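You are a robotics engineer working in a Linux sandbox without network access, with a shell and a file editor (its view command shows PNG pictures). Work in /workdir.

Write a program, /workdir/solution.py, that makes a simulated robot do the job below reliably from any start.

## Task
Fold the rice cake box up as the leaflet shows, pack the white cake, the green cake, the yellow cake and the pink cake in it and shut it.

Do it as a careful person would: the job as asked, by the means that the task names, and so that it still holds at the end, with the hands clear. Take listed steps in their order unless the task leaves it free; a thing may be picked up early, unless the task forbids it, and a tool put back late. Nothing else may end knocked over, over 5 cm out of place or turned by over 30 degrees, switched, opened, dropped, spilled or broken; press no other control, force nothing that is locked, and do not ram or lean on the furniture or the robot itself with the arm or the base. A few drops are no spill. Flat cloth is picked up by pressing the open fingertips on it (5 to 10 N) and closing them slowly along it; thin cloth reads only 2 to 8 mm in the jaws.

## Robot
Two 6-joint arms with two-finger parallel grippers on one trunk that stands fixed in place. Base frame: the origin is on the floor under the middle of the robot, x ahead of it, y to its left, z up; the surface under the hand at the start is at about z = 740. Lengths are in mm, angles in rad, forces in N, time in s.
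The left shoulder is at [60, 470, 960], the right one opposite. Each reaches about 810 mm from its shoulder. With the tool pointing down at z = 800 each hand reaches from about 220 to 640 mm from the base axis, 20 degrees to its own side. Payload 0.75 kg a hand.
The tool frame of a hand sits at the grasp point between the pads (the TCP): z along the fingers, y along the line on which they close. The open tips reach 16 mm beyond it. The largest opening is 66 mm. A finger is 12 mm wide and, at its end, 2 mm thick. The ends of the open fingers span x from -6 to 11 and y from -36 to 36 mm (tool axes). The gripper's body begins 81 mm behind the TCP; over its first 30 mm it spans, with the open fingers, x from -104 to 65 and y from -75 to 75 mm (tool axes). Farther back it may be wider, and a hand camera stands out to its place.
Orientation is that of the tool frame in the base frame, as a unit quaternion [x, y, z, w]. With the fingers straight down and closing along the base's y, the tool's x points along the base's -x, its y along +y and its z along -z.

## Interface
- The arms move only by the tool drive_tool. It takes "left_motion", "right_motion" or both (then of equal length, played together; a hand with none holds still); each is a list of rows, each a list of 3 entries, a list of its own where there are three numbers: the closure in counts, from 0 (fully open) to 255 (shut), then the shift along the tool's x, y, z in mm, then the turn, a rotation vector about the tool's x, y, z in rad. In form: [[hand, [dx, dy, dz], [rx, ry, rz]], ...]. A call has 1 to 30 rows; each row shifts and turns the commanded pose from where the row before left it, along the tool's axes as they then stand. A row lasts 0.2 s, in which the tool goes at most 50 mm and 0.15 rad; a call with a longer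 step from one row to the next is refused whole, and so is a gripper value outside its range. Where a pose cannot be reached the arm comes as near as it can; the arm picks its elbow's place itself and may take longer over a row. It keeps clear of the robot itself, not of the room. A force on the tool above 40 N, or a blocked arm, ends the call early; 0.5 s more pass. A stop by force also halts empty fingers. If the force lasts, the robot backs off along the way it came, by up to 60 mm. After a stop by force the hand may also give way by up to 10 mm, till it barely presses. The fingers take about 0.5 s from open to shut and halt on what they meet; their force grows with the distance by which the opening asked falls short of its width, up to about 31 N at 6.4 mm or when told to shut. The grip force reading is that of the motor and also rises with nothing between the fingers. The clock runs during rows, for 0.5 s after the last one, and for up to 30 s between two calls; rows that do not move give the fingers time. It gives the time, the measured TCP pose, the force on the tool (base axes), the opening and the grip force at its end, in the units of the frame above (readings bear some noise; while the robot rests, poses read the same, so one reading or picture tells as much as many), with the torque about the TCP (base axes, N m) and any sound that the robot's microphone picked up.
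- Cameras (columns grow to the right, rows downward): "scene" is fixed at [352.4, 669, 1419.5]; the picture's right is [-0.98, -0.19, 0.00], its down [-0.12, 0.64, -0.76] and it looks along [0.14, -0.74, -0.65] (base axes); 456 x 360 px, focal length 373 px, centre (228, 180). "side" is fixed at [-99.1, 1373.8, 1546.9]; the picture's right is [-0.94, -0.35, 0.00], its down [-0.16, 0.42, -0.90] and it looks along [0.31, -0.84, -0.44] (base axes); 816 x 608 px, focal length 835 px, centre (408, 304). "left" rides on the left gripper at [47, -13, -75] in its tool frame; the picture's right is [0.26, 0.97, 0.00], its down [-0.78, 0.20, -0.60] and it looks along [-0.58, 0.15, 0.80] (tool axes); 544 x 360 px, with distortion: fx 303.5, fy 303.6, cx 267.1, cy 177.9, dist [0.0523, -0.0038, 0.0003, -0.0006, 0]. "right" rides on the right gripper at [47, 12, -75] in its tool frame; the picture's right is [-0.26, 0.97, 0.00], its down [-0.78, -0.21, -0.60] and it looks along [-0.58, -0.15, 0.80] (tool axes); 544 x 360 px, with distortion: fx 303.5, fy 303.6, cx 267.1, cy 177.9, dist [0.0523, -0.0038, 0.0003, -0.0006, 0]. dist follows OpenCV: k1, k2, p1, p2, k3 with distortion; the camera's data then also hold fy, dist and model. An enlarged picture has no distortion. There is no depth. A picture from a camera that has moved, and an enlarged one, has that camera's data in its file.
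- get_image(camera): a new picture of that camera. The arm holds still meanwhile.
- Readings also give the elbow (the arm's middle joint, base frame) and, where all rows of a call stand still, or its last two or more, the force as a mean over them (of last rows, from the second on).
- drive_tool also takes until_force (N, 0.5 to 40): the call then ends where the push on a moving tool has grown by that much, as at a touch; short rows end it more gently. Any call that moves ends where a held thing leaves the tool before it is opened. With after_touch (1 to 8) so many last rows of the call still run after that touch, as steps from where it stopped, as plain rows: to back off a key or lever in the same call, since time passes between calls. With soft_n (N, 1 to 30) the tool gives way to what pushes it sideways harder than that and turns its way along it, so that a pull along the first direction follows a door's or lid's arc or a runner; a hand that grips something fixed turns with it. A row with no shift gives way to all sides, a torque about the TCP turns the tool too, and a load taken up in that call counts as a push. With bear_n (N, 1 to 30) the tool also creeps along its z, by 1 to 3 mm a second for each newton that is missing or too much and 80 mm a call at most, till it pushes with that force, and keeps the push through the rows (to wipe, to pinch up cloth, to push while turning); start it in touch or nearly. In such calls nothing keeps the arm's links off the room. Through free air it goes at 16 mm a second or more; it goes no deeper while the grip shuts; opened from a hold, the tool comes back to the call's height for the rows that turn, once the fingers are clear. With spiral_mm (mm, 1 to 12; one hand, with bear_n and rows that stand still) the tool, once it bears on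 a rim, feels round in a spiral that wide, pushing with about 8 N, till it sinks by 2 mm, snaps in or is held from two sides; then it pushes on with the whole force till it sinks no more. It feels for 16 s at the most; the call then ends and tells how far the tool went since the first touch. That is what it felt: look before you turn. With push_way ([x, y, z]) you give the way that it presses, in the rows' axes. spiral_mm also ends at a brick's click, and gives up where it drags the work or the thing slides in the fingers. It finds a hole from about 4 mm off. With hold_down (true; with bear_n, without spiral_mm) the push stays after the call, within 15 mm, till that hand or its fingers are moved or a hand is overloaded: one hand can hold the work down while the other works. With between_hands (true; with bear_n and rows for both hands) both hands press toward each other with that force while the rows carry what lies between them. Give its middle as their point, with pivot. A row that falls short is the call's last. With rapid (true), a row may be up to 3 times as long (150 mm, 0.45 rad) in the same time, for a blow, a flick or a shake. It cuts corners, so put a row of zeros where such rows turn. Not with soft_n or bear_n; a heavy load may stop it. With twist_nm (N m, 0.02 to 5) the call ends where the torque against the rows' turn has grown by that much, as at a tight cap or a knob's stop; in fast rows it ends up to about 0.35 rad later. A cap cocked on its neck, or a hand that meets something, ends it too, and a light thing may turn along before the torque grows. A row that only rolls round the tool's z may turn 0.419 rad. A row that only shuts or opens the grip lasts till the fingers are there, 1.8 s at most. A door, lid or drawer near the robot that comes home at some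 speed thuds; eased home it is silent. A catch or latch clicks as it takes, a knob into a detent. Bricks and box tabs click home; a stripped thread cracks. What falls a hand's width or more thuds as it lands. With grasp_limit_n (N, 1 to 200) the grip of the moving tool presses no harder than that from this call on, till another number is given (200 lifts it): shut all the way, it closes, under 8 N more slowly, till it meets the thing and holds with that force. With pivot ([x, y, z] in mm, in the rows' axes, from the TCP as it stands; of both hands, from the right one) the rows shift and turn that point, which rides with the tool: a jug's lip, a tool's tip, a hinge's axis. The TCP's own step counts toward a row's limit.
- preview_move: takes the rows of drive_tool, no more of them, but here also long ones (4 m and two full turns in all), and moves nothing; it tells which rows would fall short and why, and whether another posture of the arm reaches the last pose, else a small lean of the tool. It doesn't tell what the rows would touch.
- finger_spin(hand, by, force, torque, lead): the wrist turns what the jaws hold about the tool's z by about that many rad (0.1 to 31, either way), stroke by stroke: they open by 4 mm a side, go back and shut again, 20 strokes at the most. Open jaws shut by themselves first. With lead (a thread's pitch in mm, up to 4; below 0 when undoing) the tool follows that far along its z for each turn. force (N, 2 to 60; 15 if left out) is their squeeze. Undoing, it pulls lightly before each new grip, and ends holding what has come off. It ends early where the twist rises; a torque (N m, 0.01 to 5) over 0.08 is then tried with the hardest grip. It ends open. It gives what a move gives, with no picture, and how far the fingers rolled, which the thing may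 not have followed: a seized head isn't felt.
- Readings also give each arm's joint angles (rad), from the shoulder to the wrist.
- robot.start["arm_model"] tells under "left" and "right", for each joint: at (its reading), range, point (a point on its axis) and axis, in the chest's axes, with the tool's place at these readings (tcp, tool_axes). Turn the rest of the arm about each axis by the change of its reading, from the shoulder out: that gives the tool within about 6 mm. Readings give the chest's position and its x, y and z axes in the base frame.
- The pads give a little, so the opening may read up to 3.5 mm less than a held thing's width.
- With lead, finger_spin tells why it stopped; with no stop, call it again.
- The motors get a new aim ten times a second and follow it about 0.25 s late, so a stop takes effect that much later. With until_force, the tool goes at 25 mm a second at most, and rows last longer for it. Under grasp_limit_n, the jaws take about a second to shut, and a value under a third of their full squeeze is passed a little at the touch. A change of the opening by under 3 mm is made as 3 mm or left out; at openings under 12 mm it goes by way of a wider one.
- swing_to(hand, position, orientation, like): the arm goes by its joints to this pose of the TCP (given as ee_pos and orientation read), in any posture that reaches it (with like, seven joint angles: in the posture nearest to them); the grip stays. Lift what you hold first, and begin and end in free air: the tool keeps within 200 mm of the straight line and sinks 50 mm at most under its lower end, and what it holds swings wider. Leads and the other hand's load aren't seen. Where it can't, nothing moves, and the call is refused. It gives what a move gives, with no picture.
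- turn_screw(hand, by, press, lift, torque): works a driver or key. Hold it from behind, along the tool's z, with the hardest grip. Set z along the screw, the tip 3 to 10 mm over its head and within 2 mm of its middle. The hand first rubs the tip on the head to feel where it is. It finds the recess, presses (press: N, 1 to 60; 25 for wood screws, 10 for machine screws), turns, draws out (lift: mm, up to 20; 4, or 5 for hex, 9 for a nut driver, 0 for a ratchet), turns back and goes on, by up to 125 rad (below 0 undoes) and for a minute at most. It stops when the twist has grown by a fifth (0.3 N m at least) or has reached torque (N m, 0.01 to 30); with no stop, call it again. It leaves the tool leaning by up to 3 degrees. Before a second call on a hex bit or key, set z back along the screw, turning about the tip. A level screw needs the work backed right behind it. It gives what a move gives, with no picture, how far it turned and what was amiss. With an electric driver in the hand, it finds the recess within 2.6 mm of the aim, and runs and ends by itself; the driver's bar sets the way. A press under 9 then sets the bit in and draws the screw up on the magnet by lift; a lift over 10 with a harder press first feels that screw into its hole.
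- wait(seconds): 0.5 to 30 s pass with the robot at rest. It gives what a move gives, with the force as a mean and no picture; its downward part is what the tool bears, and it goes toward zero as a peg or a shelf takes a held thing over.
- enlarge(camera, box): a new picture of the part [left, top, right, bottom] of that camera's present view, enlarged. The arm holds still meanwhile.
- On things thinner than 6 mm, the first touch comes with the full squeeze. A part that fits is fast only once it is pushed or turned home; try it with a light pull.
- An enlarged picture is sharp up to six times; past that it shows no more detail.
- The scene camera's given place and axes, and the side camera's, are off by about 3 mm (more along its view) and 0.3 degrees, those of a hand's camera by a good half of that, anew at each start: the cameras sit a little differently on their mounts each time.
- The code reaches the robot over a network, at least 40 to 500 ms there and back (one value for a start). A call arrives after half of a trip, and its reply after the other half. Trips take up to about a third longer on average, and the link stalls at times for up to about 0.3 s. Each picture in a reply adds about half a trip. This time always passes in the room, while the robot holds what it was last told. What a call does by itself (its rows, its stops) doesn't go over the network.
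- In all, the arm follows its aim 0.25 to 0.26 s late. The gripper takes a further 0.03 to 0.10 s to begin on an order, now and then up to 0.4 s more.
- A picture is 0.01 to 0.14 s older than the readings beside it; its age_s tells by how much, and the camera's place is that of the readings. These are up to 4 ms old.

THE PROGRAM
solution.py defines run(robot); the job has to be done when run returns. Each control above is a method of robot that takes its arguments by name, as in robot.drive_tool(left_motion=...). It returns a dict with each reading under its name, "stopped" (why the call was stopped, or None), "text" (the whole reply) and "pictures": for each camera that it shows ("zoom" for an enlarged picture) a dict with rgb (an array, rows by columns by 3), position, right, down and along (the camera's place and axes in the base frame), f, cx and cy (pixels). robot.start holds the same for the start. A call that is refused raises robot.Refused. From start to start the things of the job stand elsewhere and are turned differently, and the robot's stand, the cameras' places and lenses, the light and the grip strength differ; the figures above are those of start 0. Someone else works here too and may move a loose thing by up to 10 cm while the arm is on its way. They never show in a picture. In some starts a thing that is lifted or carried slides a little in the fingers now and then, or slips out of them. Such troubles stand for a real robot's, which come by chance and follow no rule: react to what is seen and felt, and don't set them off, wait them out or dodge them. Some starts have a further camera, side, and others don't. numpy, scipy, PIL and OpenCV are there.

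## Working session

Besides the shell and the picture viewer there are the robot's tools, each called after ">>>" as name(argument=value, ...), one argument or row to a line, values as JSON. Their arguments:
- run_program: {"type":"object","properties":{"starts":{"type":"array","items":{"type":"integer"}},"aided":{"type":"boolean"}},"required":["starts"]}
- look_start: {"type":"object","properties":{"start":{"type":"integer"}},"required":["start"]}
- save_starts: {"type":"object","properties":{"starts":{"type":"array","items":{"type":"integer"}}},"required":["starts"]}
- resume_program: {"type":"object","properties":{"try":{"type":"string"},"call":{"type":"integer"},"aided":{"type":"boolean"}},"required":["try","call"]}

Start 0 reads:
time_s: 0.0
left_ee_pos: [346.1, 70.1, 993.8]
left_orientation: [0.002, 1.0, 0.009, -0.006]
left_wrist_force: [-1.0, 0.0, -1.0]
left_ft_torque: [0.03, -0.04, 0.01]
left_finger_gap: 66.0
left_grip_force: 0.1
left_joint angles: [0.949, 0.499, 0.0, 1.075, 0.0, 1.588, 0.946]
left_elbow: [174.1, 311.0, 1195.0]
right_ee_pos: [399.3, -320.2, 1018.8]
right_orientation: [-0.001, 1.0, -0.004, -0.009]
right_wrist_force: [0.1, 1.1, -0.3]
right_ft_torque: [0.0, 0.03, -0.01]
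right_finger_gap: 66.0
right_grip_force: 0.0
right_joint angles: [0.417, 0.059, 0.0, 1.637, 0.0, 1.466, 0.414]
right_elbow: [130.1, -438.9, 1256.0]
chest position: [0.2, -0.1, 959.9]
chest axes: [[1.0, -0.0004, 0.0], [0.0004, 1.0, 0.0], [0.0, 0.0, 1.0]]
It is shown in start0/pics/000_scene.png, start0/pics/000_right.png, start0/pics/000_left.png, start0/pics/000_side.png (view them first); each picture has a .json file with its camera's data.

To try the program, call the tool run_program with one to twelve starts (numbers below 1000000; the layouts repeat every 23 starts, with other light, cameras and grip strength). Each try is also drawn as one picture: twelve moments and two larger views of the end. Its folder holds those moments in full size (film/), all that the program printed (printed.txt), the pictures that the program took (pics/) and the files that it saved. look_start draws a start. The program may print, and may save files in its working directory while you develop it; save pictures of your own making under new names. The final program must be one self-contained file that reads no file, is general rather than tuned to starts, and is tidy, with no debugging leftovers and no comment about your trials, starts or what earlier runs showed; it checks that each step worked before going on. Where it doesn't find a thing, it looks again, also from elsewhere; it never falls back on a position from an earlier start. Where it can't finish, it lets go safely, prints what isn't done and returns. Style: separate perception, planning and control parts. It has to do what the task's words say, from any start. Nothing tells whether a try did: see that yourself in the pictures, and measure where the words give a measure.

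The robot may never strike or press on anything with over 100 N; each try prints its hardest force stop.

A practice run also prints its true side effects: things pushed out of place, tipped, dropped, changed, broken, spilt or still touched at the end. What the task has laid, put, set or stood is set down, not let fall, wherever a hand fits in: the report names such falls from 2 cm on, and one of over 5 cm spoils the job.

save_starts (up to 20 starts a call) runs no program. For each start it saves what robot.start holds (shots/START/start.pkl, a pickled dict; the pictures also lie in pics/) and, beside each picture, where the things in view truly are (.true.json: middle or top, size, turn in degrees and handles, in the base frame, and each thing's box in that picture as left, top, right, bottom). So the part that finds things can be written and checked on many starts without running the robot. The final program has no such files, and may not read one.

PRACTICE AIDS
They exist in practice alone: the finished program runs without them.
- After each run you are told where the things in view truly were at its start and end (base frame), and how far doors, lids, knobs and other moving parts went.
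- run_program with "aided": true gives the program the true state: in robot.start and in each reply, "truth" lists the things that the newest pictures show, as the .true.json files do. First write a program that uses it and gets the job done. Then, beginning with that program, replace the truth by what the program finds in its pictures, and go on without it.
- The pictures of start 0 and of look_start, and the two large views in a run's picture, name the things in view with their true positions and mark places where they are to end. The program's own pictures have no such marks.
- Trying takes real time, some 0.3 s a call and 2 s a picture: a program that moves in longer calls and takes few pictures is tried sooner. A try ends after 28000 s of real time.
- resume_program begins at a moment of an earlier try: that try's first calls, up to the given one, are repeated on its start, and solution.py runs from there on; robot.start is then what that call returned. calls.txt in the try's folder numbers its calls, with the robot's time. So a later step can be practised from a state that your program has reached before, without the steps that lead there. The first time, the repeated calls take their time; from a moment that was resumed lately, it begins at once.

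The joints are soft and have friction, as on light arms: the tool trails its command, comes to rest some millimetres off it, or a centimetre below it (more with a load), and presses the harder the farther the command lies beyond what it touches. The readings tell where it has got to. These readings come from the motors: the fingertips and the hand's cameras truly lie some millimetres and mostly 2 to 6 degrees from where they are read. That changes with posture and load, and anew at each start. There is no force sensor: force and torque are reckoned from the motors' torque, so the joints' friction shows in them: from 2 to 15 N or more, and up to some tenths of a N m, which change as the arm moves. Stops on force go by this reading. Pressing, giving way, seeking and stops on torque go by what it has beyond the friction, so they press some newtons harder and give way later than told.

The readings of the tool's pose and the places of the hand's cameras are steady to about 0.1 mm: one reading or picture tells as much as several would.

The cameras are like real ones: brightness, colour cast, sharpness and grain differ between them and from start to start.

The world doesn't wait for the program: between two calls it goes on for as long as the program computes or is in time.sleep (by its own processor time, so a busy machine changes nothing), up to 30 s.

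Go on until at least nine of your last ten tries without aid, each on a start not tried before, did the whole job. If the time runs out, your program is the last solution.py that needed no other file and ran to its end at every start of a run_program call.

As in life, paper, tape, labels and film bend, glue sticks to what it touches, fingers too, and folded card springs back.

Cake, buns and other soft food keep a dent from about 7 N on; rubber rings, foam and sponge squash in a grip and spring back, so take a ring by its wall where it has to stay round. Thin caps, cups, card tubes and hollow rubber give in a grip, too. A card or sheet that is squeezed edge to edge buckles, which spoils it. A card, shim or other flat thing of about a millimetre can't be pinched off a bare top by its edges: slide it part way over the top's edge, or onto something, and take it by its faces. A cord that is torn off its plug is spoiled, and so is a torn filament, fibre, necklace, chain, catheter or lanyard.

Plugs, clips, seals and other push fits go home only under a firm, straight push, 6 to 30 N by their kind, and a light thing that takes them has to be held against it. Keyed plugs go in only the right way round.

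```bash
cd /workdir; ls -laR . | head -50; nproc; free -g; python3 -c "import numpy, scipy, cv2, PIL; print(numpy.__version__, scipy.__version__, cv2.__version__, PIL.__version__)"; python3 --version
```

```text
.:
total 16
drwxr-xr-x  4 agent agent 4096 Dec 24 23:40 .
drwxr-xr-x 22 root  root  4096 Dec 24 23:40 ..
drwxr-xr-x  2 agent agent 4096 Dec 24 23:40 pics
drwxr-xr-x  3 agent agent 4096 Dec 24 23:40 start0

./pics:
total 8
drwxr-xr-x 2 agent agent 4096 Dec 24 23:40 .
drwxr-xr-x 4 agent agent 4096 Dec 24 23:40 ..

./start0:
total 12
drwxr-xr-x 3 agent agent 4096 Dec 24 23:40 .
drwxr-xr-x 4 agent agent 4096 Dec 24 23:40 ..
drwxr-xr-x 2 agent agent 4096 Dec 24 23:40 pics

./start0/pics:
total 1436
drwxr-xr-x 2 agent agent   4096 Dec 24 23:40 .
drwxr-xr-x 3 agent agent   4096 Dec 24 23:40 ..
-rw-r--r-- 1 agent agent    273 Jan  1  1970 000_left.json
-rw-r--r-- 1 agent agent 253155 Jan  1  1970 000_left.png
-rw-r--r-- 1 agent agent    277 Jan  1  1970 000_right.json
-rw-r--r-- 1 agent agent 245085 Jan  1  1970 000_right.png
-rw-r--r-- 1 agent agent    196 Jan  1  1970 000_scene.json
-rw-r--r-- 1 agent agent 292731 Jan  1  1970 000_scene.png
-rw-r--r-- 1 agent agent    197 Jan  1  1970 000_side.json
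-rw-r--r-- 1 agent agent 651200 Jan  1  1970 000_side.png
2
               total        used        free      shared  buff/cache   available
Mem:               3           0           3           0           0           3
Swap:              0           0           0
2.3.5 1.16.1 4.12.0 12.3.0
Python 3.13.15
```

View /workdir/start0/pics/000_scene.png

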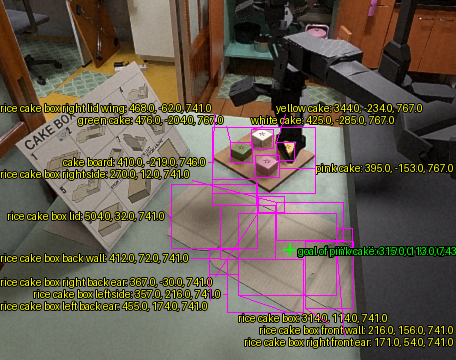

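View /workdir/start0/pics/000_side.png

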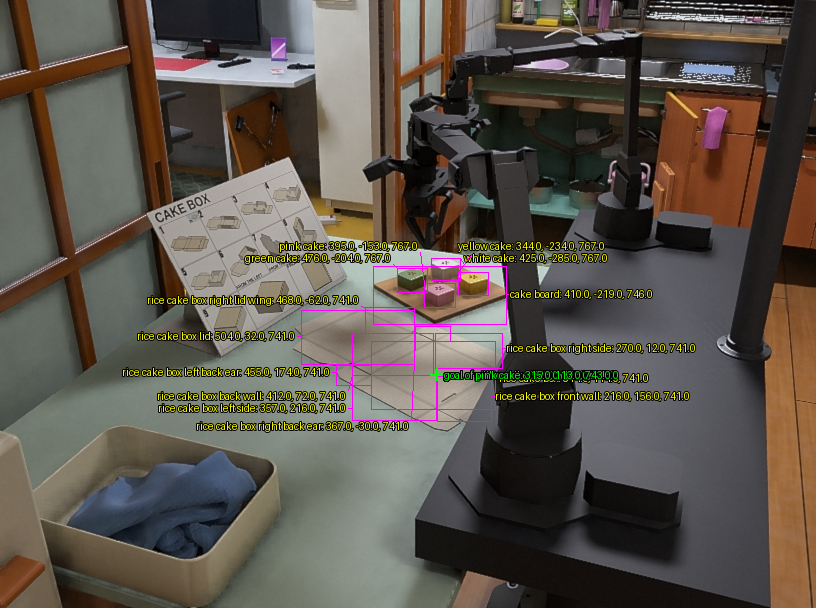

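View /workdir/start0/pics/000_left.png

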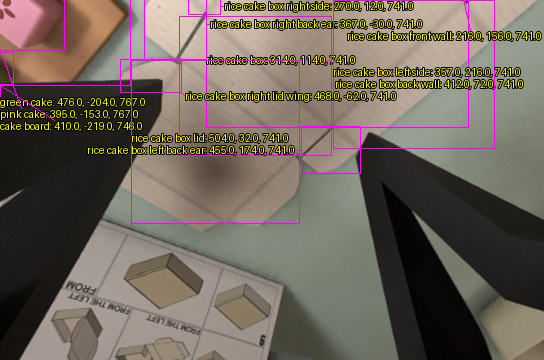

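View /workdir/start0/pics/000_right.png

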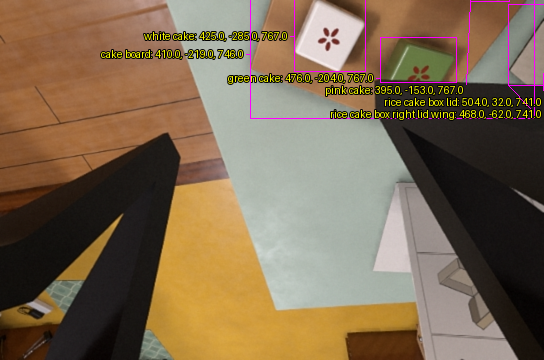

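>>> save_starts(
  starts=[0,1,2,3,4,5,6,7,8,9,10,11,12,13,14,15,16,17,18,19],
)

```text
shots/0: start.pkl, pics/000_scene.true.json, pics/000_right.true.json, pics/000_left.true.json, pics/000_side.true.json
shots/1: start.pkl, pics/000_scene.true.json, pics/000_right.true.json, pics/000_left.true.json, pics/000_side.true.json
shots/2: start.pkl, pics/000_scene.true.json, pics/000_right.true.json, pics/000_left.true.json, pics/000_side.true.json
shots/3: start.pkl, pics/000_scene.true.json, pics/000_right.true.json, pics/000_left.true.json, pics/000_side.true.json
shots/4: start.pkl, pics/000_scene.true.json, pics/000_right.true.json, pics/000_left.true.json, pics/000_side.true.json
shots/5: start.pkl, pics/000_scene.true.json, pics/000_right.true.json, pics/000_left.true.json, pics/000_side.true.json
shots/6: start.pkl, pics/000_scene.true.json, pics/000_right.true.json, pics/000_left.true.json, pics/000_side.true.json
shots/7: start.pkl, pics/000_scene.true.json, pics/000_right.true.json, pics/000_left.true.json, pics/000_side.true.json
shots/8: start.pkl, pics/000_scene.true.json, pics/000_right.true.json, pics/000_left.true.json, pics/000_side.true.json
shots/9: start.pkl, pics/000_scene.true.json, pics/000_right.true.json, pics/000_left.true.json, pics/000_side.true.json
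shots/10: start.pkl, pics/000_scene.true.json, pics/000_right.true.json, pics/000_left.true.json, pics/000_side.true.json
shots/11: start.pkl, pics/000_scene.true.json, pics/000_right.true.json, pics/000_left.true.json, pics/000_side.true.json
shots/12: start.pkl, pics/000_scene.true.json, pics/000_right.true.json, pics/000_left.true.json, pics/000_side.true.json
shots/13: start.pkl, pics/000_scene.true.json, pics/000_right.true.json, pics/000_left.true.json, pics/000_side.true.json
shots/14: start.pkl, pics/000_scene.true.json, pics/000_right.true.json, pics/000_left.true.json, pics/000_side.true.json
shots/15: start.pkl, pics/000_scene.true.json, pics/000_right.true.json, pics/000_left.true.json, pics/000_side.true.json
shots/16: start.pkl, pics/000_scene.true.json, pics/000_right.true.json, pics/000_left.true.json, pics/000_side.true.json
shots/17: start.pkl, pics/000_scene.true.json, pics/000_right.true.json, pics/000_left.true.json, pics/000_side.true.json
shots/18: start.pkl, pics/000_scene.true.json, pics/000_right.true.json, pics/000_left.true.json, pics/000_side.true.json
shots/19: start.pkl, pics/000_scene.true.json, pics/000_right.true.json, pics/000_left.true.json, pics/000_side.true.json
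```

```bash
cd /workdir; cat start0/pics/*.json; ls -R shots | head -40
```

```text
{"position": [299.5, 57.1, 1070.6], "right": [-0.251, 0.9678, 0.0204], "down": [0.7841, 0.1909, 0.5905], "along": [0.5676, 0.1642, -0.8068], "f": 303.5, "cx": 267.1, "cy": 177.9, "fy": 303.6, "dist": [0.0523, -0.0038, 0.0003, -0.0006, 0], "model": "radial", "age_s": 0.048}{"position": [352.3, -306.7, 1094.1], "right": [0.2546, 0.967, -0.0119], "down": [0.7864, -0.1999, 0.5845], "along": [0.5628, -0.1582, -0.8113], "f": 303.5, "cx": 267.1, "cy": 177.9, "fy": 303.6, "dist": [0.0523, -0.0038, 0.0003, -0.0006, 0], "model": "radial", "age_s": 0.031}{"position": [352.4, 669.0, 1419.5], "right": [-0.9823, -0.1873, 0.0], "down": [-0.1224, 0.642, -0.7569], "along": [0.1417, -0.7435, -0.6535], "f": 372.9, "cx": 228.0, "cy": 180.0, "age_s": 0.019}{"position": [-99.1, 1373.8, 1546.9], "right": [-0.937, -0.3493, 0.0], "down": [-0.1553, 0.4165, -0.8958], "along": [0.3129, -0.8393, -0.4445], "f": 835.2, "cx": 408.0, "cy": 304.0, "age_s": 0.037}shots:
0
1
10
11
12
13
14
15
16
17
18
19
2
3
4
5
6
7
8
9

shots/0:
pics
start.pkl

shots/0/pics:
000_left.json
000_left.png
000_left.true.json
000_right.json
000_right.png
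000_right.true.json
000_scene.json
000_scene.png
000_scene.true.json
000_side.json
000_side.png
000_side.true.json
```

```bash
cd /workdir; cat shots/0/pics/000_side.true.json; echo; python3 -c "
import pickle, numpy as np
s=pickle.load(open('shots/0/start.pkl','rb'))
for k,v in s.items():
    if k=='pictures':
        for c,p in v.items():
            print(c,{a:(b.shape if hasattr(b,'shape') and b.ndim>1 else b) for a,b in p.items()})
    else: print(k,':',v)
"
```

```text
{"time_s": 0.0, "things": [{"name": "rice cake box", "centre": [314.0, 114.0, 741.0], "size": [173.0, 163.0, 3.0], "yaw": -113.0, "tilt": 0, "foot_top_z": [740.0, 743.0], "box": [371, 341, 495, 409]}, {"name": "white cake", "centre": [425.0, -285.0, 767.0], "size": [50.0, 48.0, 30.0], "yaw": 56.0, "tilt": 0, "foot_top_z": [752.0, 782.0], "box": [431, 258, 460, 280]}, {"name": "rice cake box inside", "top": [315.0, 113.0, 743.0], "size": [146.0, 126.0], "yaw": -113.0}, {"name": "green cake", "centre": [476.0, -204.0, 767.0], "size": [50.0, 48.0, 30.0], "yaw": 64.0, "tilt": 0, "foot_top_z": [752.0, 782.0], "box": [397, 268, 427, 292]}, {"name": "yellow cake", "centre": [344.0, -234.0, 767.0], "size": [50.0, 48.0, 30.0], "yaw": 52.0, "tilt": 0, "foot_top_z": [752.0, 782.0], "box": [458, 272, 488, 295]}, {"name": "pink cake", "centre": [395.0, -153.0, 767.0], "size": [50.0, 48.0, 30.0], "yaw": 60.0, "tilt": 0, "foot_top_z": [752.0, 782.0], "box": [424, 283, 455, 307]}, {"name": "rice cake box back wall", "centre": [412.0, 72.0, 741.0], "moves": "turns", "axis": [-0.39, -0.92, 0.0], "pivot": [389.0, 82.0, 741.0], "now": -0.0, "shut_open": [90.0, 0.0], "box": [352, 333, 433, 375]}, {"name": "rice cake box right side", "centre": [270.0, 12.0, 741.0], "moves": "turns", "axis": [-0.92, 0.39, 0.0], "pivot":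 [280.0, 34.0, 741.0], "now": 0.0, "shut_open": [90.0, 0.0], "box": [435, 333, 502, 368]}, {"name": "rice cake box right back ear", "centre": [367.0, -30.0, 741.0], "handles": [[388.0, -34.0, 741.0]], "moves": "turns", "axis": [-0.39, -0.92, 0.0], "pivot": [342.0, -20.0, 741.0], "now": 0.0, "shut_open": [90.0, 0.0], "box": [415, 326, 450, 341]}, {"name": "cake board", "centre": [410.0, -219.0, 746.0], "size": [220.0, 220.0, 12.0], "yaw": 58.0, "tilt": 0, "foot_top_z": [740.0, 752.0], "box": [373, 266, 506, 324]}, {"name": "rice cake box left side", "centre": [357.0, 216.0, 741.0], "moves": "turns", "axis": [0.92, -0.39, 0.0], "pivot": [348.0, 193.0, 741.0], "now": 0.0, "shut_open": [90.0, 0.0], "box": [352, 375, 436, 420]}, {"name": "rice cake box front wall", "centre": [216.0, 156.0, 741.0], "moves": "turns", "axis": [0.39, 0.92, 0.0], "pivot": [239.0, 146.0, 741.0], "now": -0.0, "shut_open": [90.0, 0.0], "box": [437, 376, 491, 421]}, {"name": "rice cake box left back ear", "centre": [455.0, 174.0, 741.0], "handles": [[470.0, 157.0, 741.0]], "moves": "turns", "axis": [-0.39, -0.92, 0.0], "pivot": [430.0, 186.0, 741.0], "now": 0.0, "shut_open": [90.0, 0.0], "box": [336, 365, 371, 385]}, {"name": "rice cake box lid", "centre": [504.0, 32.0, 741.0], "moves": "turns", "axis": [-0.39, -0.92, 0.0], "pivot": [434.0, 62.0, 741.0], "now": 0.0, "shut_open": [90.0, 0.0], "box": [301, 310, 414, 364]}, {"name": "rice cake box right front ear", "centre": [171.0, 54.0, 741.0], "handles": [[152.0, 67.0, 741.0]], "moves": "turns", "axis": [0.39, 0.92, 0.0], "pivot": [198.0, 42.0, 741.0], "now": -0.0, "shut_open": [90.0, 0.0]}, {"name": "rice cake box right lid wing", "centre": [468.0, -62.0, 741.0], "handles": [[472.0, -79.0, 741.0]], "moves": "turns", "axis": [-0.92, 0.39, 0.0], "pivot":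 [472.0, -43.0, 741.0], "now": 0.0, "shut_open": [90.0, 0.0], "box": [365, 307, 414, 333]}]}
stopped : None
text : time_s: 0.0
left_ee_pos: [346.1, 70.1, 993.8]
left_orientation: [0.002, 1.0, 0.009, -0.006]
left_wrist_force: [-1.0, 0.0, -1.0]
left_ft_torque: [0.03, -0.04, 0.01]
left_finger_gap: 66.0
left_grip_force: 0.1
left_joint angles: [0.949, 0.499, 0.0, 1.075, 0.0, 1.588, 0.946]
left_elbow: [174.1, 311.0, 1195.0]
right_ee_pos: [399.3, -320.2, 1018.8]
right_orientation: [-0.001, 1.0, -0.004, -0.009]
right_wrist_force: [0.1, 1.1, -0.3]
right_ft_torque: [0.0, 0.03, -0.01]
right_finger_gap: 66.0
right_grip_force: 0.0
right_joint angles: [0.417, 0.059, 0.0, 1.637, 0.0, 1.466, 0.414]
right_elbow: [130.1, -438.9, 1256.0]
chest position: [0.2, -0.1, 959.9]
chest axes: [[1.0, -0.0004, 0.0], [0.0004, 1.0, 0.0], [0.0, 0.0, 1.0]]
time_s : 0.0
left_ee_pos : [346.1, 70.1, 993.8]
left_orientation : [0.002, 1.0, 0.009, -0.006]
left_wrist_force : [-1.0, 0.0, -1.0]
left_ft_torque : [0.03, -0.04, 0.01]
left_finger_gap : 66.0
left_grip_force : 0.1
left_joint angles : [0.949, 0.499, 0.0, 1.075, 0.0, 1.588, 0.946]
left_elbow : [174.1, 311.0, 1195.0]
right_ee_pos : [399.3, -320.2, 1018.8]
right_orientation : [-0.001, 1.0, -0.004, -0.009]
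right_wrist_force : [0.1, 1.1, -0.3]
right_ft_torque : [0.0, 0.03, -0.01]
right_finger_gap : 66.0
right_grip_force : 0.0
right_joint angles : [0.417, 0.059, 0.0, 1.637, 0.0, 1.466, 0.414]
right_elbow : [130.1, -438.9, 1256.0]
chest position : [0.2, -0.1, 959.9]
chest axes : [[1.0, -0.0004, 0.0], [0.0004, 1.0, 0.0], [0.0, 0.0, 1.0]]
scene {'position': array([ 352.4,  669. , 1419.5]), 'right': array([-0.9823, -0.1873,  0.    ]), 'down': array([-0.1224,  0.642 , -0.7569]), 'along': array([ 0.1417, -0.7435, -0.6535]), 'f': 372.9, 'cx': 228.0, 'cy': 180.0, 'age_s': 0.019, 'rgb': (360, 456, 3)}
right {'position': array([ 352.3, -306.7, 1094.1]), 'right': array([ 0.2546,  0.967 , -0.0119]), 'down': array([ 0.7864, -0.1999,  0.5845]), 'along': array([ 0.5628, -0.1582, -0.8113]), 'f': 303.5, 'cx': 267.1, 'cy': 177.9, 'fy': 303.6, 'dist': array([ 0.0523, -0.0038,  0.0003, -0.0006,  0.    ]), 'model': 'radial', 'age_s': 0.031, 'rgb': (360, 544, 3)}
left {'position': array([ 299.5,   57.1, 1070.6]), 'right': array([-0.251 ,  0.9678,  0.0204]), 'down': array([0.7841, 0.1909, 0.5905]), 'along': array([ 0.5676,  0.1642, -0.8068]), 'f': 303.5, 'cx': 267.1, 'cy': 177.9, 'fy': 303.6, 'dist': array([ 0.0523, -0.0038,  0.0003, -0.0006,  0.    ]), 'model': 'radial', 'age_s': 0.048, 'rgb': (360, 544, 3)}
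side {'position': array([ -99.1, 1373.8, 1546.9]), 'right': array([-0.937 , -0.3493,  0.    ]), 'down': array([-0.1553,  0.4165, -0.8958]), 'along': array([ 0.3129, -0.8393, -0.4445]), 'f': 835.2, 'cx': 408.0, 'cy': 304.0, 'age_s': 0.037, 'rgb': (608, 816, 3)}
arm_model : {'left': {'at': [0.95016, 0.49951, 0.0, 1.07547, -0.00052, 1.5886, 0.94579], 'range': [[-3.05433, 3.05433], [-1.81514, 1.22173], [0.0, 0.0], [0.03491, 3.10669], [-3.05433, 3.05433], [-1.8326, 2.19911], [-3.05433, 3.05433]], 'point': [[60.0, 470.0, -48.0], [60.0, 470.0, 0.0], [60.0, 470.0, 0.0], [174.0, 310.6, 234.8], [290.3, 147.9, 234.0], [348.4, 66.5, 233.6], [347.2, 68.4, 128.9]], 'axis': [[0.0, 0.0, -1.0], [0.8135, 0.5816, 0.0], [0.0, 0.0, 0.0], [0.8135, 0.5816, 0.0], [-0.5816, 0.8135, 0.0041], [0.8135, 0.5816, 0.0005], [0.0123, -0.018, 0.9998]], 'slides': [False, False, False, False, False, False, False], 'tcp': [346.1, 70.1, 33.9], 'tool_axes': [[-0.9999, 0.0034, 0.0116], [0.0036, 0.9998, 0.018], [-0.0115, 0.018, -0.9998]]}, 'right': {'at': [0.41661, 0.05882, 0.0, 1.63677, -0.00017, 1.4652, 0.41277], 'range': [[-3.05433, 3.05433], [-1.81514, 1.22173], [0.0, 0.0], [0.03491, 3.10669], [-3.05433, 3.05433], [-1.8326, 2.19911], [-3.05433, 3.05433]], 'point': [[60.0, -470.0, -48.1], [60.0, -470.0, 0.0], [60.0, -470.0, 0.0], [130.5, -438.8, 296.0], [312.0, -358.5, 271.1], [402.7, -318.3, 258.6], [400.9, -319.2, 153.9]], 'axis': [[0.0, 0.0, 1.0], [-0.4047, 0.9145, 0.0], [0.0, 0.0, 0.0], [-0.4047, 0.9145, 0.0], [0.9073, 0.4015, -0.1245], [-0.4047, 0.9145, -0.0002], [-0.0175, -0.0079, -0.9998]], 'slides': [False, False, False, False, False, False, False], 'tcp': [399.3, -319.9, 58.9], 'tool_axes': [[-0.9999, -0.003, 0.0168], [-0.0031, 1.0, -0.0079], [-0.0167, -0.0079, -0.9998]]}}
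```

View /workdir/shots/0/pics/000_side.png

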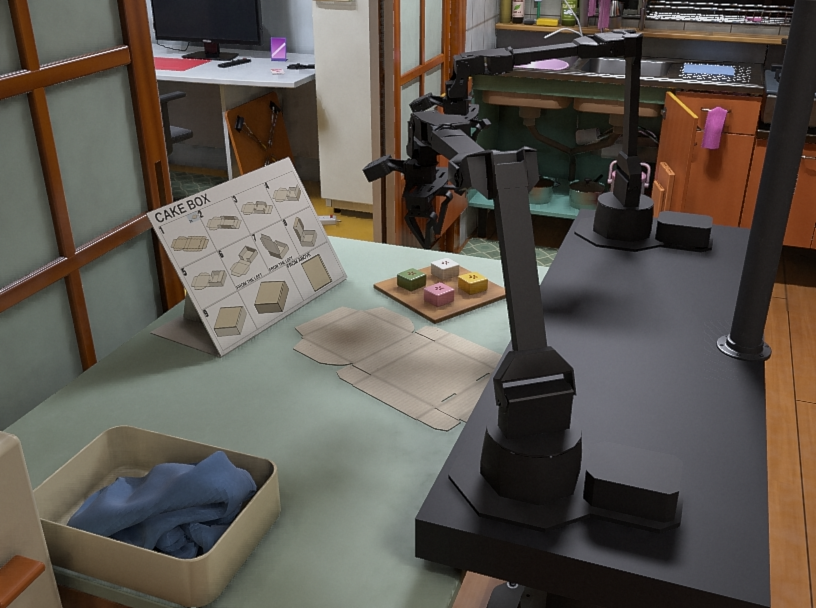

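>>> save_starts(
  starts=[20,21,22,23,24,25,26,27,28,29,30,31,32,33,34,35,36,37,38,39],
)

```text
shots/20: start.pkl, pics/000_scene.true.json, pics/000_right.true.json, pics/000_left.true.json, pics/000_side.true.json
shots/21: start.pkl, pics/000_scene.true.json, pics/000_right.true.json, pics/000_left.true.json, pics/000_side.true.json
shots/22: start.pkl, pics/000_scene.true.json, pics/000_right.true.json, pics/000_left.true.json, pics/000_side.true.json
shots/23: start.pkl, pics/000_scene.true.json, pics/000_right.true.json, pics/000_left.true.json, pics/000_side.true.json
shots/24: start.pkl, pics/000_scene.true.json, pics/000_right.true.json, pics/000_left.true.json, pics/000_side.true.json
shots/25: start.pkl, pics/000_scene.true.json, pics/000_right.true.json, pics/000_left.true.json, pics/000_side.true.json
shots/26: start.pkl, pics/000_scene.true.json, pics/000_right.true.json, pics/000_left.true.json, pics/000_side.true.json
shots/27: start.pkl, pics/000_scene.true.json, pics/000_right.true.json, pics/000_left.true.json, pics/000_side.true.json
shots/28: start.pkl, pics/000_scene.true.json, pics/000_right.true.json, pics/000_left.true.json, pics/000_side.true.json
shots/29: start.pkl, pics/000_scene.true.json, pics/000_right.true.json, pics/000_left.true.json, pics/000_side.true.json
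shots/30: start.pkl, pics/000_scene.true.json, pics/000_right.true.json, pics/000_left.true.json, pics/000_side.true.json
shots/31: start.pkl, pics/000_scene.true.json, pics/000_right.true.json, pics/000_left.true.json, pics/000_side.true.json
shots/32: start.pkl, pics/000_scene.true.json, pics/000_right.true.json, pics/000_left.true.json, pics/000_side.true.json
shots/33: start.pkl, pics/000_scene.true.json, pics/000_right.true.json, pics/000_left.true.json, pics/000_side.true.json
shots/34: start.pkl, pics/000_scene.true.json, pics/000_right.true.json, pics/000_left.true.json, pics/000_side.true.json
shots/35: start.pkl, pics/000_scene.true.json, pics/000_right.true.json, pics/000_left.true.json, pics/000_side.true.json
shots/36: start.pkl, pics/000_scene.true.json, pics/000_right.true.json, pics/000_left.true.json, pics/000_side.true.json
shots/37: start.pkl, pics/000_scene.true.json, pics/000_right.true.json, pics/000_left.true.json, pics/000_side.true.json
shots/38: start.pkl, pics/000_scene.true.json, pics/000_right.true.json, pics/000_left.true.json, pics/000_side.true.json
shots/39: start.pkl, pics/000_scene.true.json, pics/000_right.true.json, pics/000_left.true.json, pics/000_side.true.json
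```

```bash
cd /workdir; cat > /tmp/sum.py <<'E'
import json,glob,pickle,numpy as np
for s in range(40):
    T={}
    for f in glob.glob(f'shots/{s}/pics/*.true.json'):
        for t in json.load(open(f))['things']: T[t['name']]=t
    st=pickle.load(open(f'shots/{s}/start.pkl','rb'))
    b=T.get('rice cake box'); bd=T.get('cake board')
    print(s,list(st['pictures']), 'box',b['centre'],b['size'],b['yaw'],'in',T['rice cake box inside']['size'] if 'rice cake box inside' in T else None,'board',bd['centre'],bd['yaw'], 'cake',T['white cake']['size'] if 'white cake' in T else None)
    print('     ',[n for n in T if not n.startswith('rice cake box') and 'cake' not in n], st['pictures']['scene']['position'], st['pictures']['scene']['rgb'].shape, st['left_ee_pos'], st['right_ee_pos'], st['chest position'])
E
python3 /tmp/sum.py
python3 -c "
from PIL import Image
ims=[Image.open(f'/workdir/shots/{s}/pics/000_scene.png').convert('RGB').resize((456,360)) for s in range(12)]
W=Image.new('RGB',(456*4,360*3))
for i,m in enumerate(ims): W.paste(m,((i%4)*456,(i//4)*360))
W.save('/tmp/m.png')
"
```

```text
0 ['scene', 'right', 'left', 'side'] box [314.0, 114.0, 741.0] [173.0, 163.0, 3.0] -113.0 in [146.0, 126.0] board [410.0, -219.0, 746.0] 58.0 cake [50.0, 48.0, 30.0]
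      [] [ 352.4  669.  1419.5] (360, 456, 3) [346.1, 70.1, 993.8] [399.3, -320.2, 1018.8] [0.2, -0.1, 959.9]
1 ['scene', 'right', 'left', 'side'] box [379.0, 185.0, 741.0] [173.0, 163.0, 3.0] -81.0 in [146.0, 126.0] board [436.0, -183.0, 746.0] 98.0 cake [50.0, 48.0, 30.0]
      [] [ 280.8 -971.5 1547.5] (360, 456, 3) [266.6, 113.6, 1061.1] [328.2, -129.2, 1015.5] [0.1, -0.0, 959.9]
2 ['scene', 'right', 'left', 'side'] box [321.0, 238.0, 741.0] [173.0, 163.0, 3.0] -89.0 in [146.0, 126.0] board [381.0, -101.0, 746.0] 114.0 cake [50.0, 48.0, 30.0]
      [] [ 110.8  781.6 1408. ] (360, 456, 3) [406.0, 271.2, 972.3] [335.5, -109.7, 1049.4] [-0.1, 0.1, 959.9]
3 ['scene', 'right', 'left', 'side'] box [291.0, 102.0, 741.0] [173.0, 163.0, 3.0] -108.0 in [146.0, 126.0] board [412.0, -296.0, 746.0] 64.0 cake [50.0, 48.0, 30.0]
      [] [ 998.5 -819.6 1632.9] (360, 456, 3) [286.5, -20.9, 942.5] [428.0, -383.5, 1026.4] [-0.0, -0.1, 960.3]
4 ['scene', 'right', 'left', 'side'] box [440.0, 220.0, 741.0] [173.0, 163.0, 3.0] -33.0 in [146.0, 126.0] board [410.0, -128.0, 746.0] 89.0 cake [50.0, 48.0, 30.0]
      [] [ -15.9 1192.  1595.3] (360, 456, 3) [329.4, 127.8, 1038.3] [331.8, -119.5, 986.1] [0.0, -0.0, 960.0]
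5 ['scene', 'right', 'left', 'side'] box [356.0, 286.0, 741.0] [173.0, 163.0, 3.0] -67.0 in [146.0, 126.0] board [433.0, -149.0, 746.0] -155.0 cake [50.0, 48.0, 30.0]
      [] [ 352.8  888.3 1449.2] (360, 456, 3) [272.2, 99.4, 1070.8] [325.1, -139.2, 1058.5] [-0.0, -0.1, 960.1]
6 ['scene', 'right', 'left', 'side'] box [338.0, 238.0, 741.0] [173.0, 163.0, 3.0] -94.0 in [146.0, 126.0] board [405.0, -114.0, 746.0] 139.0 cake [50.0, 48.0, 30.0]
      [] [  82.6  697.8 1398.5] (360, 456, 3) [394.2, 135.9, 970.5] [335.8, -107.8, 1010.7] [0.1, 0.0, 959.9]Traceback (most recent call last):
  File "/tmp/sum.py", line 8, in <module>
    print(s,list(st['pictures']), 'box',b['centre'],b['size'],b['yaw'],'in',T['rice cake box inside']['size'] if 'rice cake box inside' in T else None,'board',bd['centre'],bd['yaw'], 'cake',T['white cake']['size'] if 'white cake' in T else None)
                                                                                                                                                               ~~^^^^^^^^^^
TypeError: 'NoneType' object is not subscriptable
```

View /tmp/m.png

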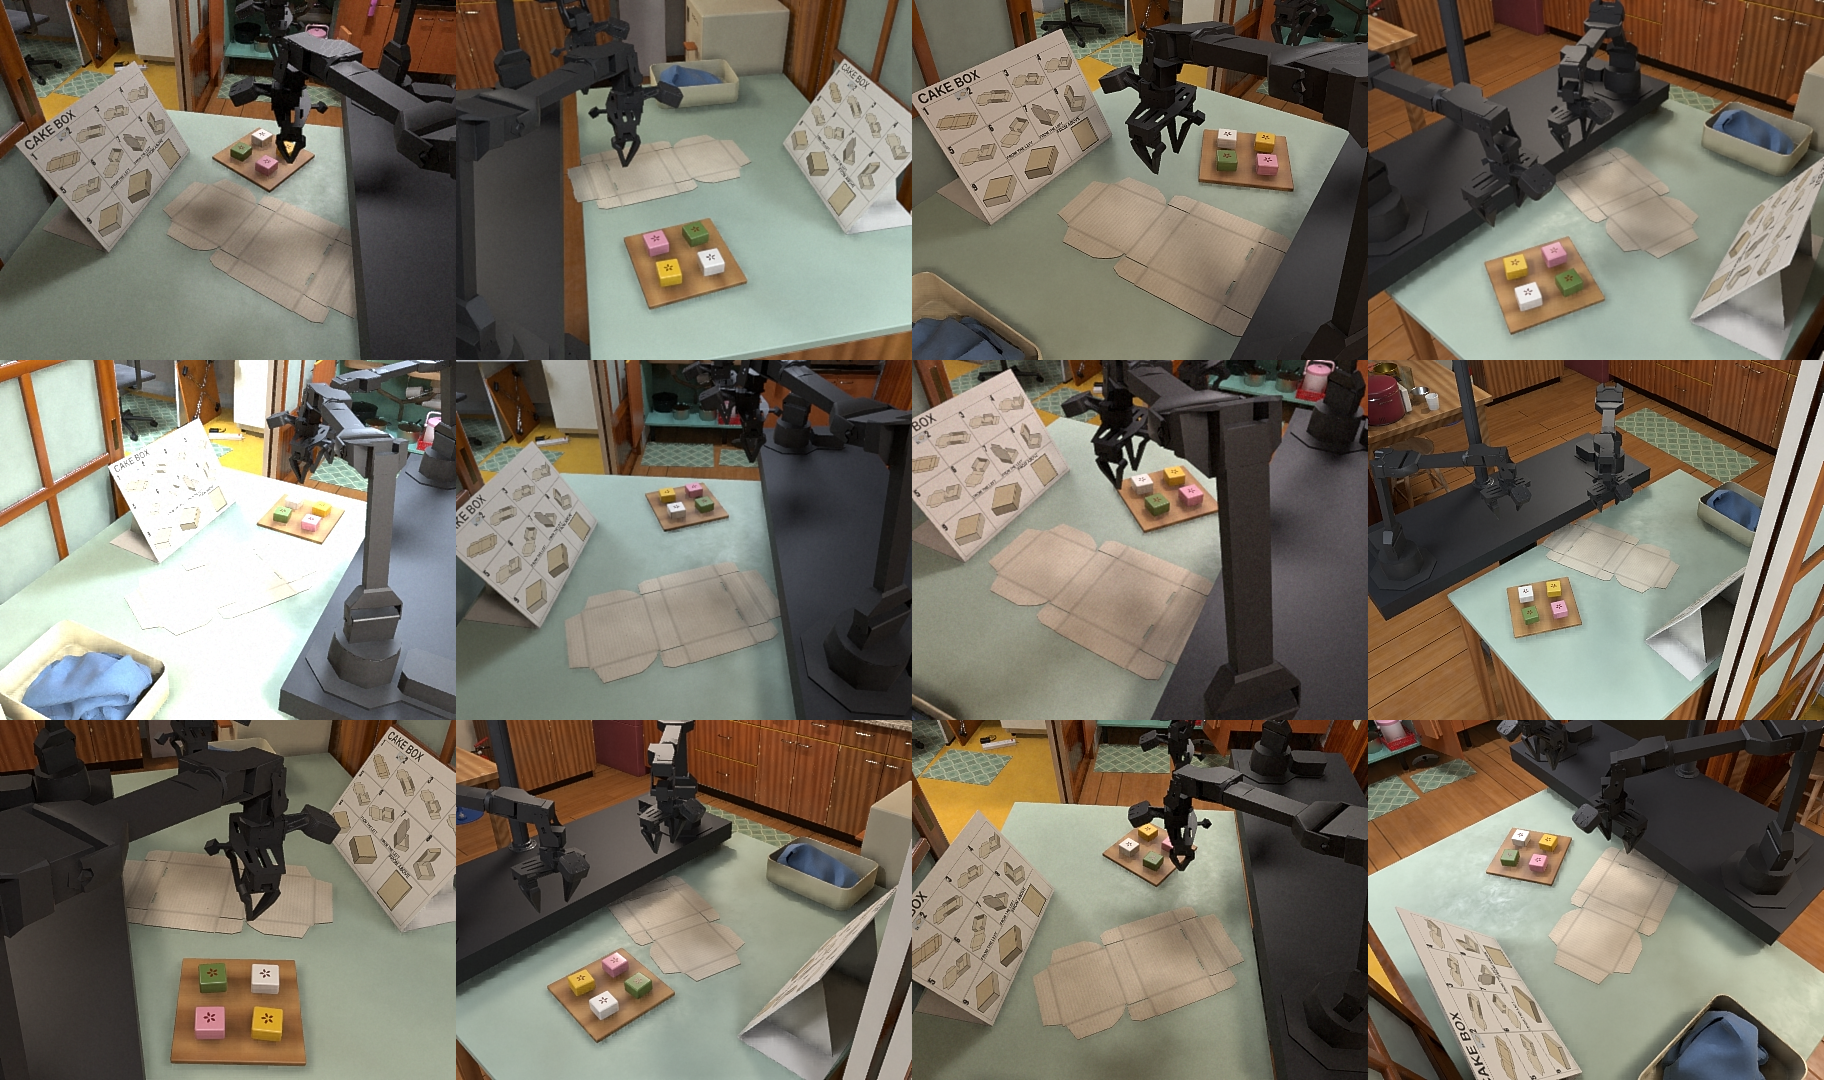

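```bash
cd /workdir; cat > /tmp/sum.py <<'E'
import json,glob,pickle,numpy as np
names=set()
for s in range(40):
    T={}
    for f in glob.glob(f'shots/{s}/pics/*.true.json'):
        for t in json.load(open(f))['things']: T[t['name']]=t
    names|=set(T)
    st=pickle.load(open(f'shots/{s}/start.pkl','rb'))
    b=T.get('rice cake box'); bd=T.get('cake board',{})
    print(s,'S' if 'side' in st['pictures'] else '-', 'box',b['centre'][:2],b['yaw'],'board',bd.get('centre'),bd.get('yaw'), [ (T[c+' cake']['centre'][:2],T[c+' cake']['yaw']) for c in ('white',) if c+' cake' in T], st['pictures']['scene']['position'],st['pictures']['scene']['f'])
print(names)
E
python3 /tmp/sum.py
cat > solution.py <<'E'
import numpy as np
from PIL import Image
def run(robot):
    r = robot.enlarge(camera="scene", box=[0,20,210,230])
    print(r['text'])
    print({k:(v.shape if k=='rgb' else v) for k,v in r['pictures']['zoom'].items()})
    for b in ([0,60,100,160],[70,40,170,140],[40,130,140,230],[100,90,200,190],[135,165,390,345]):
        r = robot.enlarge(camera="scene", box=b)
E
```

```text
0 S box [314.0, 114.0] -113.0 board [410.0, -219.0, 746.0] 58.0 [([425.0, -285.0], 56.0)] [ 352.4  669.  1419.5] 372.9
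1 S box [379.0, 185.0] -81.0 board [436.0, -183.0, 746.0] 98.0 [([490.0, -224.0], 96.0)] [ 280.8 -971.5 1547.5] 494.5
2 S box [321.0, 238.0] -89.0 board [381.0, -101.0, 746.0] 114.0 [([445.0, -125.0], 112.0)] [ 110.8  781.6 1408. ] 435.1
3 S box [291.0, 102.0] -108.0 board [412.0, -296.0, 746.0] 64.0 [([434.0, -360.0], 62.0)] [ 998.5 -819.6 1632.9] 494.5
4 S box [440.0, 220.0] -33.0 board [410.0, -128.0, 746.0] 89.0 [([457.0, -176.0], 87.0)] [ -15.9 1192.  1595.3] 494.5
5 S box [356.0, 286.0] -67.0 board [433.0, -149.0, 746.0] -155.0 [([457.0, -85.0], -157.0)] [ 352.8  888.3 1449.2] 374.3
6 S box [338.0, 238.0] -94.0 board [405.0, -114.0, 746.0] 139.0 [([473.0, -109.0], 137.0)] [  82.6  697.8 1398.5] 405.6
7 S box [327.0, 148.0] -70.0 board None None [([374.0, -194.0], -29.0)] [1398.7 -752.5 2008.4] 494.5
8 S box [327.0, 133.0] -112.0 board [351.0, -219.0, 746.0] 165.0 [([409.0, -184.0], 163.0)] [ 216.4 -702.  1443.5] 471.3
9 S box [269.0, 150.0] -108.0 board [432.0, -177.0, 746.0] 84.0 [([475.0, -230.0], 82.0)] [1142.  -676.9 1586.3] 494.5
10 S box [405.0, 295.0] -65.0 board [462.0, -97.0, 746.0] 145.0 [([529.0, -86.0], 143.0)] [ 432.9  805.8 1572. ] 374.7
11 S box [291.0, 197.0] -69.0 board [432.0, -115.0, 746.0] 34.0 [([419.0, -182.0], 32.0)] [ 820.   643.7 1556. ] 348.2
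12 S box [446.0, 267.0] -16.0 board [412.0, -69.0, 746.0] 95.0 [([464.0, -113.0], 93.0)] [-197.8 -298.1 1376.1] 494.5
13 S box [324.0, 169.0] -65.0 board [489.0, -163.0, 746.0] -179.0 [([536.0, -114.0], 179.0)] [ 154.6  750.9 1510.1] 376.1
14 S box [295.0, 65.0] -58.0 board [379.0, -287.0, 746.0] -155.0 [([402.0, -223.0], -157.0)] [ 197.4  692.1 1418.7] 423.9
15 S box [270.0, 175.0] -70.0 board [401.0, -152.0, 746.0] -17.0 [([340.0, -183.0], -19.0)] [ 938.6 -450.4 1389.1] 387.2
16 S box [370.0, 297.0] -77.0 board [512.0, -36.0, 746.0] 171.0 [([567.0, 4.0], 169.0)] [ 240.1  850.9 1399.7] 394.3
17 S box [334.0, 254.0] -60.0 board [396.0, -135.0, 746.0] -12.0 [([339.0, -172.0], -14.0)] [ 166.4 1168.8 1603.1] 494.5
18 S box [308.0, 280.0] -104.0 board [369.0, -73.0, 746.0] -10.0 [([313.0, -112.0], -12.0)] [  -7.5  818.4 1807.2] 494.5
19 S box [331.0, 168.0] -86.0 board None None [([373.0, -108.0], -105.0)] [ 161.1 -655.7 1348.8] 494.5
20 S box [322.0, 166.0] -63.0 board [467.0, -121.0, 746.0] -131.0 [([462.0, -53.0], -133.0)] [ 261.6  787.1 1422. ] 378.8
21 S box [287.0, 130.0] -65.0 board [400.0, -161.0, 746.0] 34.0 [([387.0, -227.0], 32.0)] [ 725.2  570.  1601.9] 364.0
22 S box [340.0, 199.0] -74.0 board None None [([423.0, -181.0], 85.0)] [ 210.6  710.7 1499.3] 393.8
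23 S box [314.0, 114.0] -113.0 board None None [([425.0, -285.0], 56.0)] [ -97.3 -407.2 1515.1] 401.0
24 S box [379.0, 185.0] -81.0 board None None [([490.0, -224.0], 96.0)] [ 441.9 -679.  1384.7] 351.4
25 S box [321.0, 238.0] -89.0 board [381.0, -101.0, 746.0] 114.0 [([445.0, -125.0], 112.0)] [ 318.3  795.  1463.9] 371.2
26 S box [291.0, 102.0] -108.0 board [412.0, -296.0, 746.0] 64.0 [([434.0, -360.0], 62.0)] [ 225.6  650.1 1378.2] 363.4
27 S box [440.0, 220.0] -33.0 board [410.0, -128.0, 746.0] 89.0 [([457.0, -176.0], 87.0)] [ 216.   941.6 1430.2] 452.1
28 S box [356.0, 287.0] -67.0 board [433.0, -149.0, 746.0] -155.0 [([457.0, -85.0], -157.0)] [ 347.6  826.7 1527.2] 362.6
29 S box [338.0, 238.0] -94.0 board [405.0, -114.0, 746.0] 139.0 [([473.0, -109.0], 137.0)] [ 286.   643.9 1534.7] 376.7
30 S box [327.0, 148.0] -70.0 board [438.0, -172.0, 746.0] -26.0 [([374.0, -194.0], -28.0)] [ 380.5  765.8 1487.6] 381.1
31 S box [327.0, 133.0] -112.0 board [351.0, -219.0, 746.0] 165.0 [([409.0, -184.0], 163.0)] [ 945.6 -205.7 1578.7] 383.8
32 S box [269.0, 150.0] -108.0 board [432.0, -177.0, 746.0] 84.0 [([475.0, -230.0], 82.0)] [1054.6 -265.7 1437.5] 408.1
33 S box [405.0, 295.0] -65.0 board [462.0, -97.0, 746.0] 145.0 [([529.0, -86.0], 143.0)] [ 298.9  722.1 1627.4] 402.3
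34 S box [291.0, 197.0] -69.0 board None None [([419.0, -182.0], 32.0)] [ 663.7  877.7 1382.3] 392.1
35 S box [446.0, 266.0] -16.0 board [412.0, -70.0, 746.0] 95.0 [([464.0, -113.0], 93.0)] [ 200.6 1001.6 1350.5] 419.8
36 S box [324.0, 169.0] -65.0 board [489.0, -163.0, 746.0] -179.0 [([536.0, -114.0], 179.0)] [ 133.2  733.3 1522.3] 382.2
37 S box [295.0, 65.0] -58.0 board [379.0, -287.0, 746.0] -155.0 [([402.0, -223.0], -157.0)] [ 204.5  677.8 1416.4] 434.7
38 S box [270.0, 175.0] -70.0 board [401.0, -152.0, 746.0] -17.0 [([340.0, -183.0], -19.0)] [ 907.1 -832.8 1600.3] 494.5
39 S box [370.0, 297.0] -77.0 board None None [([567.0, 4.0], 169.0)] [ 282.4 -341.6 1574.4] 376.1
{'rice cake box right lid wing', 'cake board', 'white cake', 'green cake', 'rice cake box wall top', 'rice cake box back wall', 'rice cake box left side', 'rice cake box lid flap', 'rice cake box right side', 'rice cake box inside', 'rice cake box right front ear', 'rice cake box right back ear', 'rice cake box lid', 'rice cake box left front ear', 'rice cake box front wall', 'rice cake box inner wall', 'rice cake box left back ear', 'rice cake box', 'pink cake', 'rice cake box left lid wing', 'yellow cake'}
```

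>>> run_program(
  starts=[2],
  aided=true,
)

```text
start 2: the program ran to its end; ended at 1 s after 6 calls; force stops 0; side effects: none; picture: runs/003_start2/film.png
truly, at the start (base frame, mm): rice cake box middle [321.0, 238.0, 741.0], turned -89.0 degrees; white cake middle [445.0, -125.0, 767.0], turned 112.0 degrees; rice cake box inside top [323.0, 238.0, 743.0], turned -89.0 degrees; green cake middle [406.0, -37.0, 767.0], turned 120.0 degrees; yellow cake middle [357.0, -164.0, 767.0], turned 108.0 degrees; pink cake middle [318.0, -76.0, 767.0], turned 116.0 degrees; rice cake box back wall middle [427.0, 241.0, 741.0], turned to -0.0 degrees (shut 90.0, open 0.0); rice cake box left back ear middle [424.0, 352.0, 741.0], turned to 0.0 degrees (shut 90.0, open 0.0); rice cake box left side middle [318.0, 350.0, 741.0], turned to 0.0 degrees (shut 90.0, open 0.0); rice cake box lid middle [528.0, 243.0, 741.0], turned to 0.0 degrees (shut 90.0, open 0.0); rice cake box right back ear middle [429.0, 130.0, 741.0], turned to 0.0 degrees (shut 90.0, open 0.0); rice cake box left lid wing middle [529.0, 344.0, 741.0], turned to 0.0 degrees (shut 90.0, open 0.0); rice cake box right side middle [324.0, 127.0, 741.0], turned to 0.0 degrees (shut 90.0, open 0.0); rice cake box right lid wing middle [534.0, 143.0, 741.0], turned to 0.0 degrees (shut 90.0, open 0.0); rice cake box front wall middle [215.0, 236.0, 741.0], turned to -0.0 degrees (shut 90.0, open 0.0); cake board middle [381.0, -101.0, 746.0], turned 114.0 degrees
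truly, at the end (base frame, mm): rice cake box middle [321.0, 238.0, 741.0], turned -89.0 degrees; white cake middle [445.0, -125.0, 767.0], turned 112.0 degrees; rice cake box inside top [323.0, 238.0, 743.0], turned -89.0 degrees; green cake middle [406.0, -37.0, 767.0], turned 120.0 degrees; yellow cake middle [357.0, -164.0, 767.0], turned 108.0 degrees; pink cake middle [318.0, -76.0, 767.0], turned 116.0 degrees; rice cake box back wall middle [427.0, 241.0, 741.0], turned to -0.0 degrees (shut 90.0, open 0.0); rice cake box left back ear middle [424.0, 352.0, 741.0], turned to 0.0 degrees (shut 90.0, open 0.0); rice cake box left side middle [318.0, 350.0, 741.0], turned to 0.0 degrees (shut 90.0, open 0.0); rice cake box lid middle [528.0, 243.0, 741.0], turned to 0.0 degrees (shut 90.0, open 0.0); rice cake box right back ear middle [429.0, 130.0, 741.0], turned to 0.0 degrees (shut 90.0, open 0.0); rice cake box left lid wing middle [529.0, 344.0, 741.0], turned to 0.0 degrees (shut 90.0, open 0.0); rice cake box right side middle [324.0, 127.0, 741.0], turned to 0.0 degrees (shut 90.0, open 0.0); rice cake box right lid wing middle [534.0, 143.0, 741.0], turned to 0.0 degrees (shut 90.0, open 0.0); rice cake box front wall middle [215.0, 236.0, 741.0], turned to -0.0 degrees (shut 90.0, open 0.0); cake board middle [381.0, -101.0, 746.0], turned 114.0 degrees
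truly, parts that move: rice cake box back wall turns from 90 (shut) to 0 (open) degrees: -0 at the start, -0 to -0 on the way, -0 at the end; rice cake box left back ear turns from 90 (shut) to 0 (open) degrees: 0 at the start, 0 to 0 on the way, 0 at the end; rice cake box left side turns from 90 (shut) to 0 (open) degrees: 0 at the start, 0 to 0 on the way, 0 at the end; rice cake box lid turns from 90 (shut) to 0 (open) degrees: 0 at the start, 0 to 0 on the way, 0 at the end; rice cake box right back ear turns from 90 (shut) to 0 (open) degrees: 0 at the start, 0 to 0 on the way, 0 at the end; rice cake box left lid wing turns from 90 (shut) to 0 (open) degrees: 0 at the start, 0 to 0 on the way, 0 at the end; rice cake box right side turns from 90 (shut) to 0 (open) degrees: 0 at the start, 0 to 0 on the way, 0 at the end; rice cake box right lid wing turns from 90 (shut) to 0 (open) degrees: 0 at the start, 0 to 0 on the way, 0 at the end
1.71 times; it has an f, cx and cy of its own
{'position': array([ 110.8,  781.6, 1408. ]), 'right': array([-0.8358, -0.549 ,  0.    ]), 'down': array([-0.3507,  0.5339, -0.7694]), 'along': array([ 0.4224, -0.6431, -0.6387]), 'f': 745.9, 'cx': 390.9, 'cy': 274.3, 'age_s': 0.11, 'rgb': (360, 456, 3)}
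```

```bash
cd /workdir; ls -R runs/003_start2; cat runs/003_start2/calls.txt; python3 -c "
from PIL import Image
import glob
fs=sorted(glob.glob('runs/003_start2/pics/*zoom*.png'))
print(fs)
ims=[Image.open(f).convert('RGB') for f in fs]
print([m.size for m in ims])
W=Image.new('RGB',(456*3*4//3,360*2*4//3))
for i,m in enumerate(ims): W.paste(m.resize((608,480),Image.LANCZOS),((i%3)*608,(i//3)*480))
W.save('/tmp/m.png')
"
```

```text
runs/003_start2:
calls.txt
film
film.png
pics
printed.txt
solution.py

runs/003_start2/film:
00_0s.png
01_0s.png
02_0s.png
03_0s.png
04_0s.png
05_0s.png
06_1s.png
07_1s.png
08_1s.png
09_1s.png
10_1s.png
11_1s.png

runs/003_start2/pics:
000_left.json
000_left.png
000_right.json
000_right.png
000_scene.json
000_scene.png
000_side.json
000_side.png
001_zoom.json
001_zoom.png
002_zoom.json
002_zoom.png
003_zoom.json
003_zoom.png
004_zoom.json
004_zoom.png
005_zoom.json
005_zoom.png
006_zoom.json
006_zoom.png
1 0.1 s enlarge
2 0.2 s enlarge
3 0.2 s enlarge
4 0.3 s enlarge
5 0.4 s enlarge
6 0.5 s enlarge
['runs/003_start2/pics/001_zoom.png', 'runs/003_start2/pics/002_zoom.png', 'runs/003_start2/pics/003_zoom.png', 'runs/003_start2/pics/004_zoom.png', 'runs/003_start2/pics/005_zoom.png', 'runs/003_start2/pics/006_zoom.png']
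[(456, 360), (456, 360), (456, 360), (456, 360), (456, 360), (456, 360)]
```

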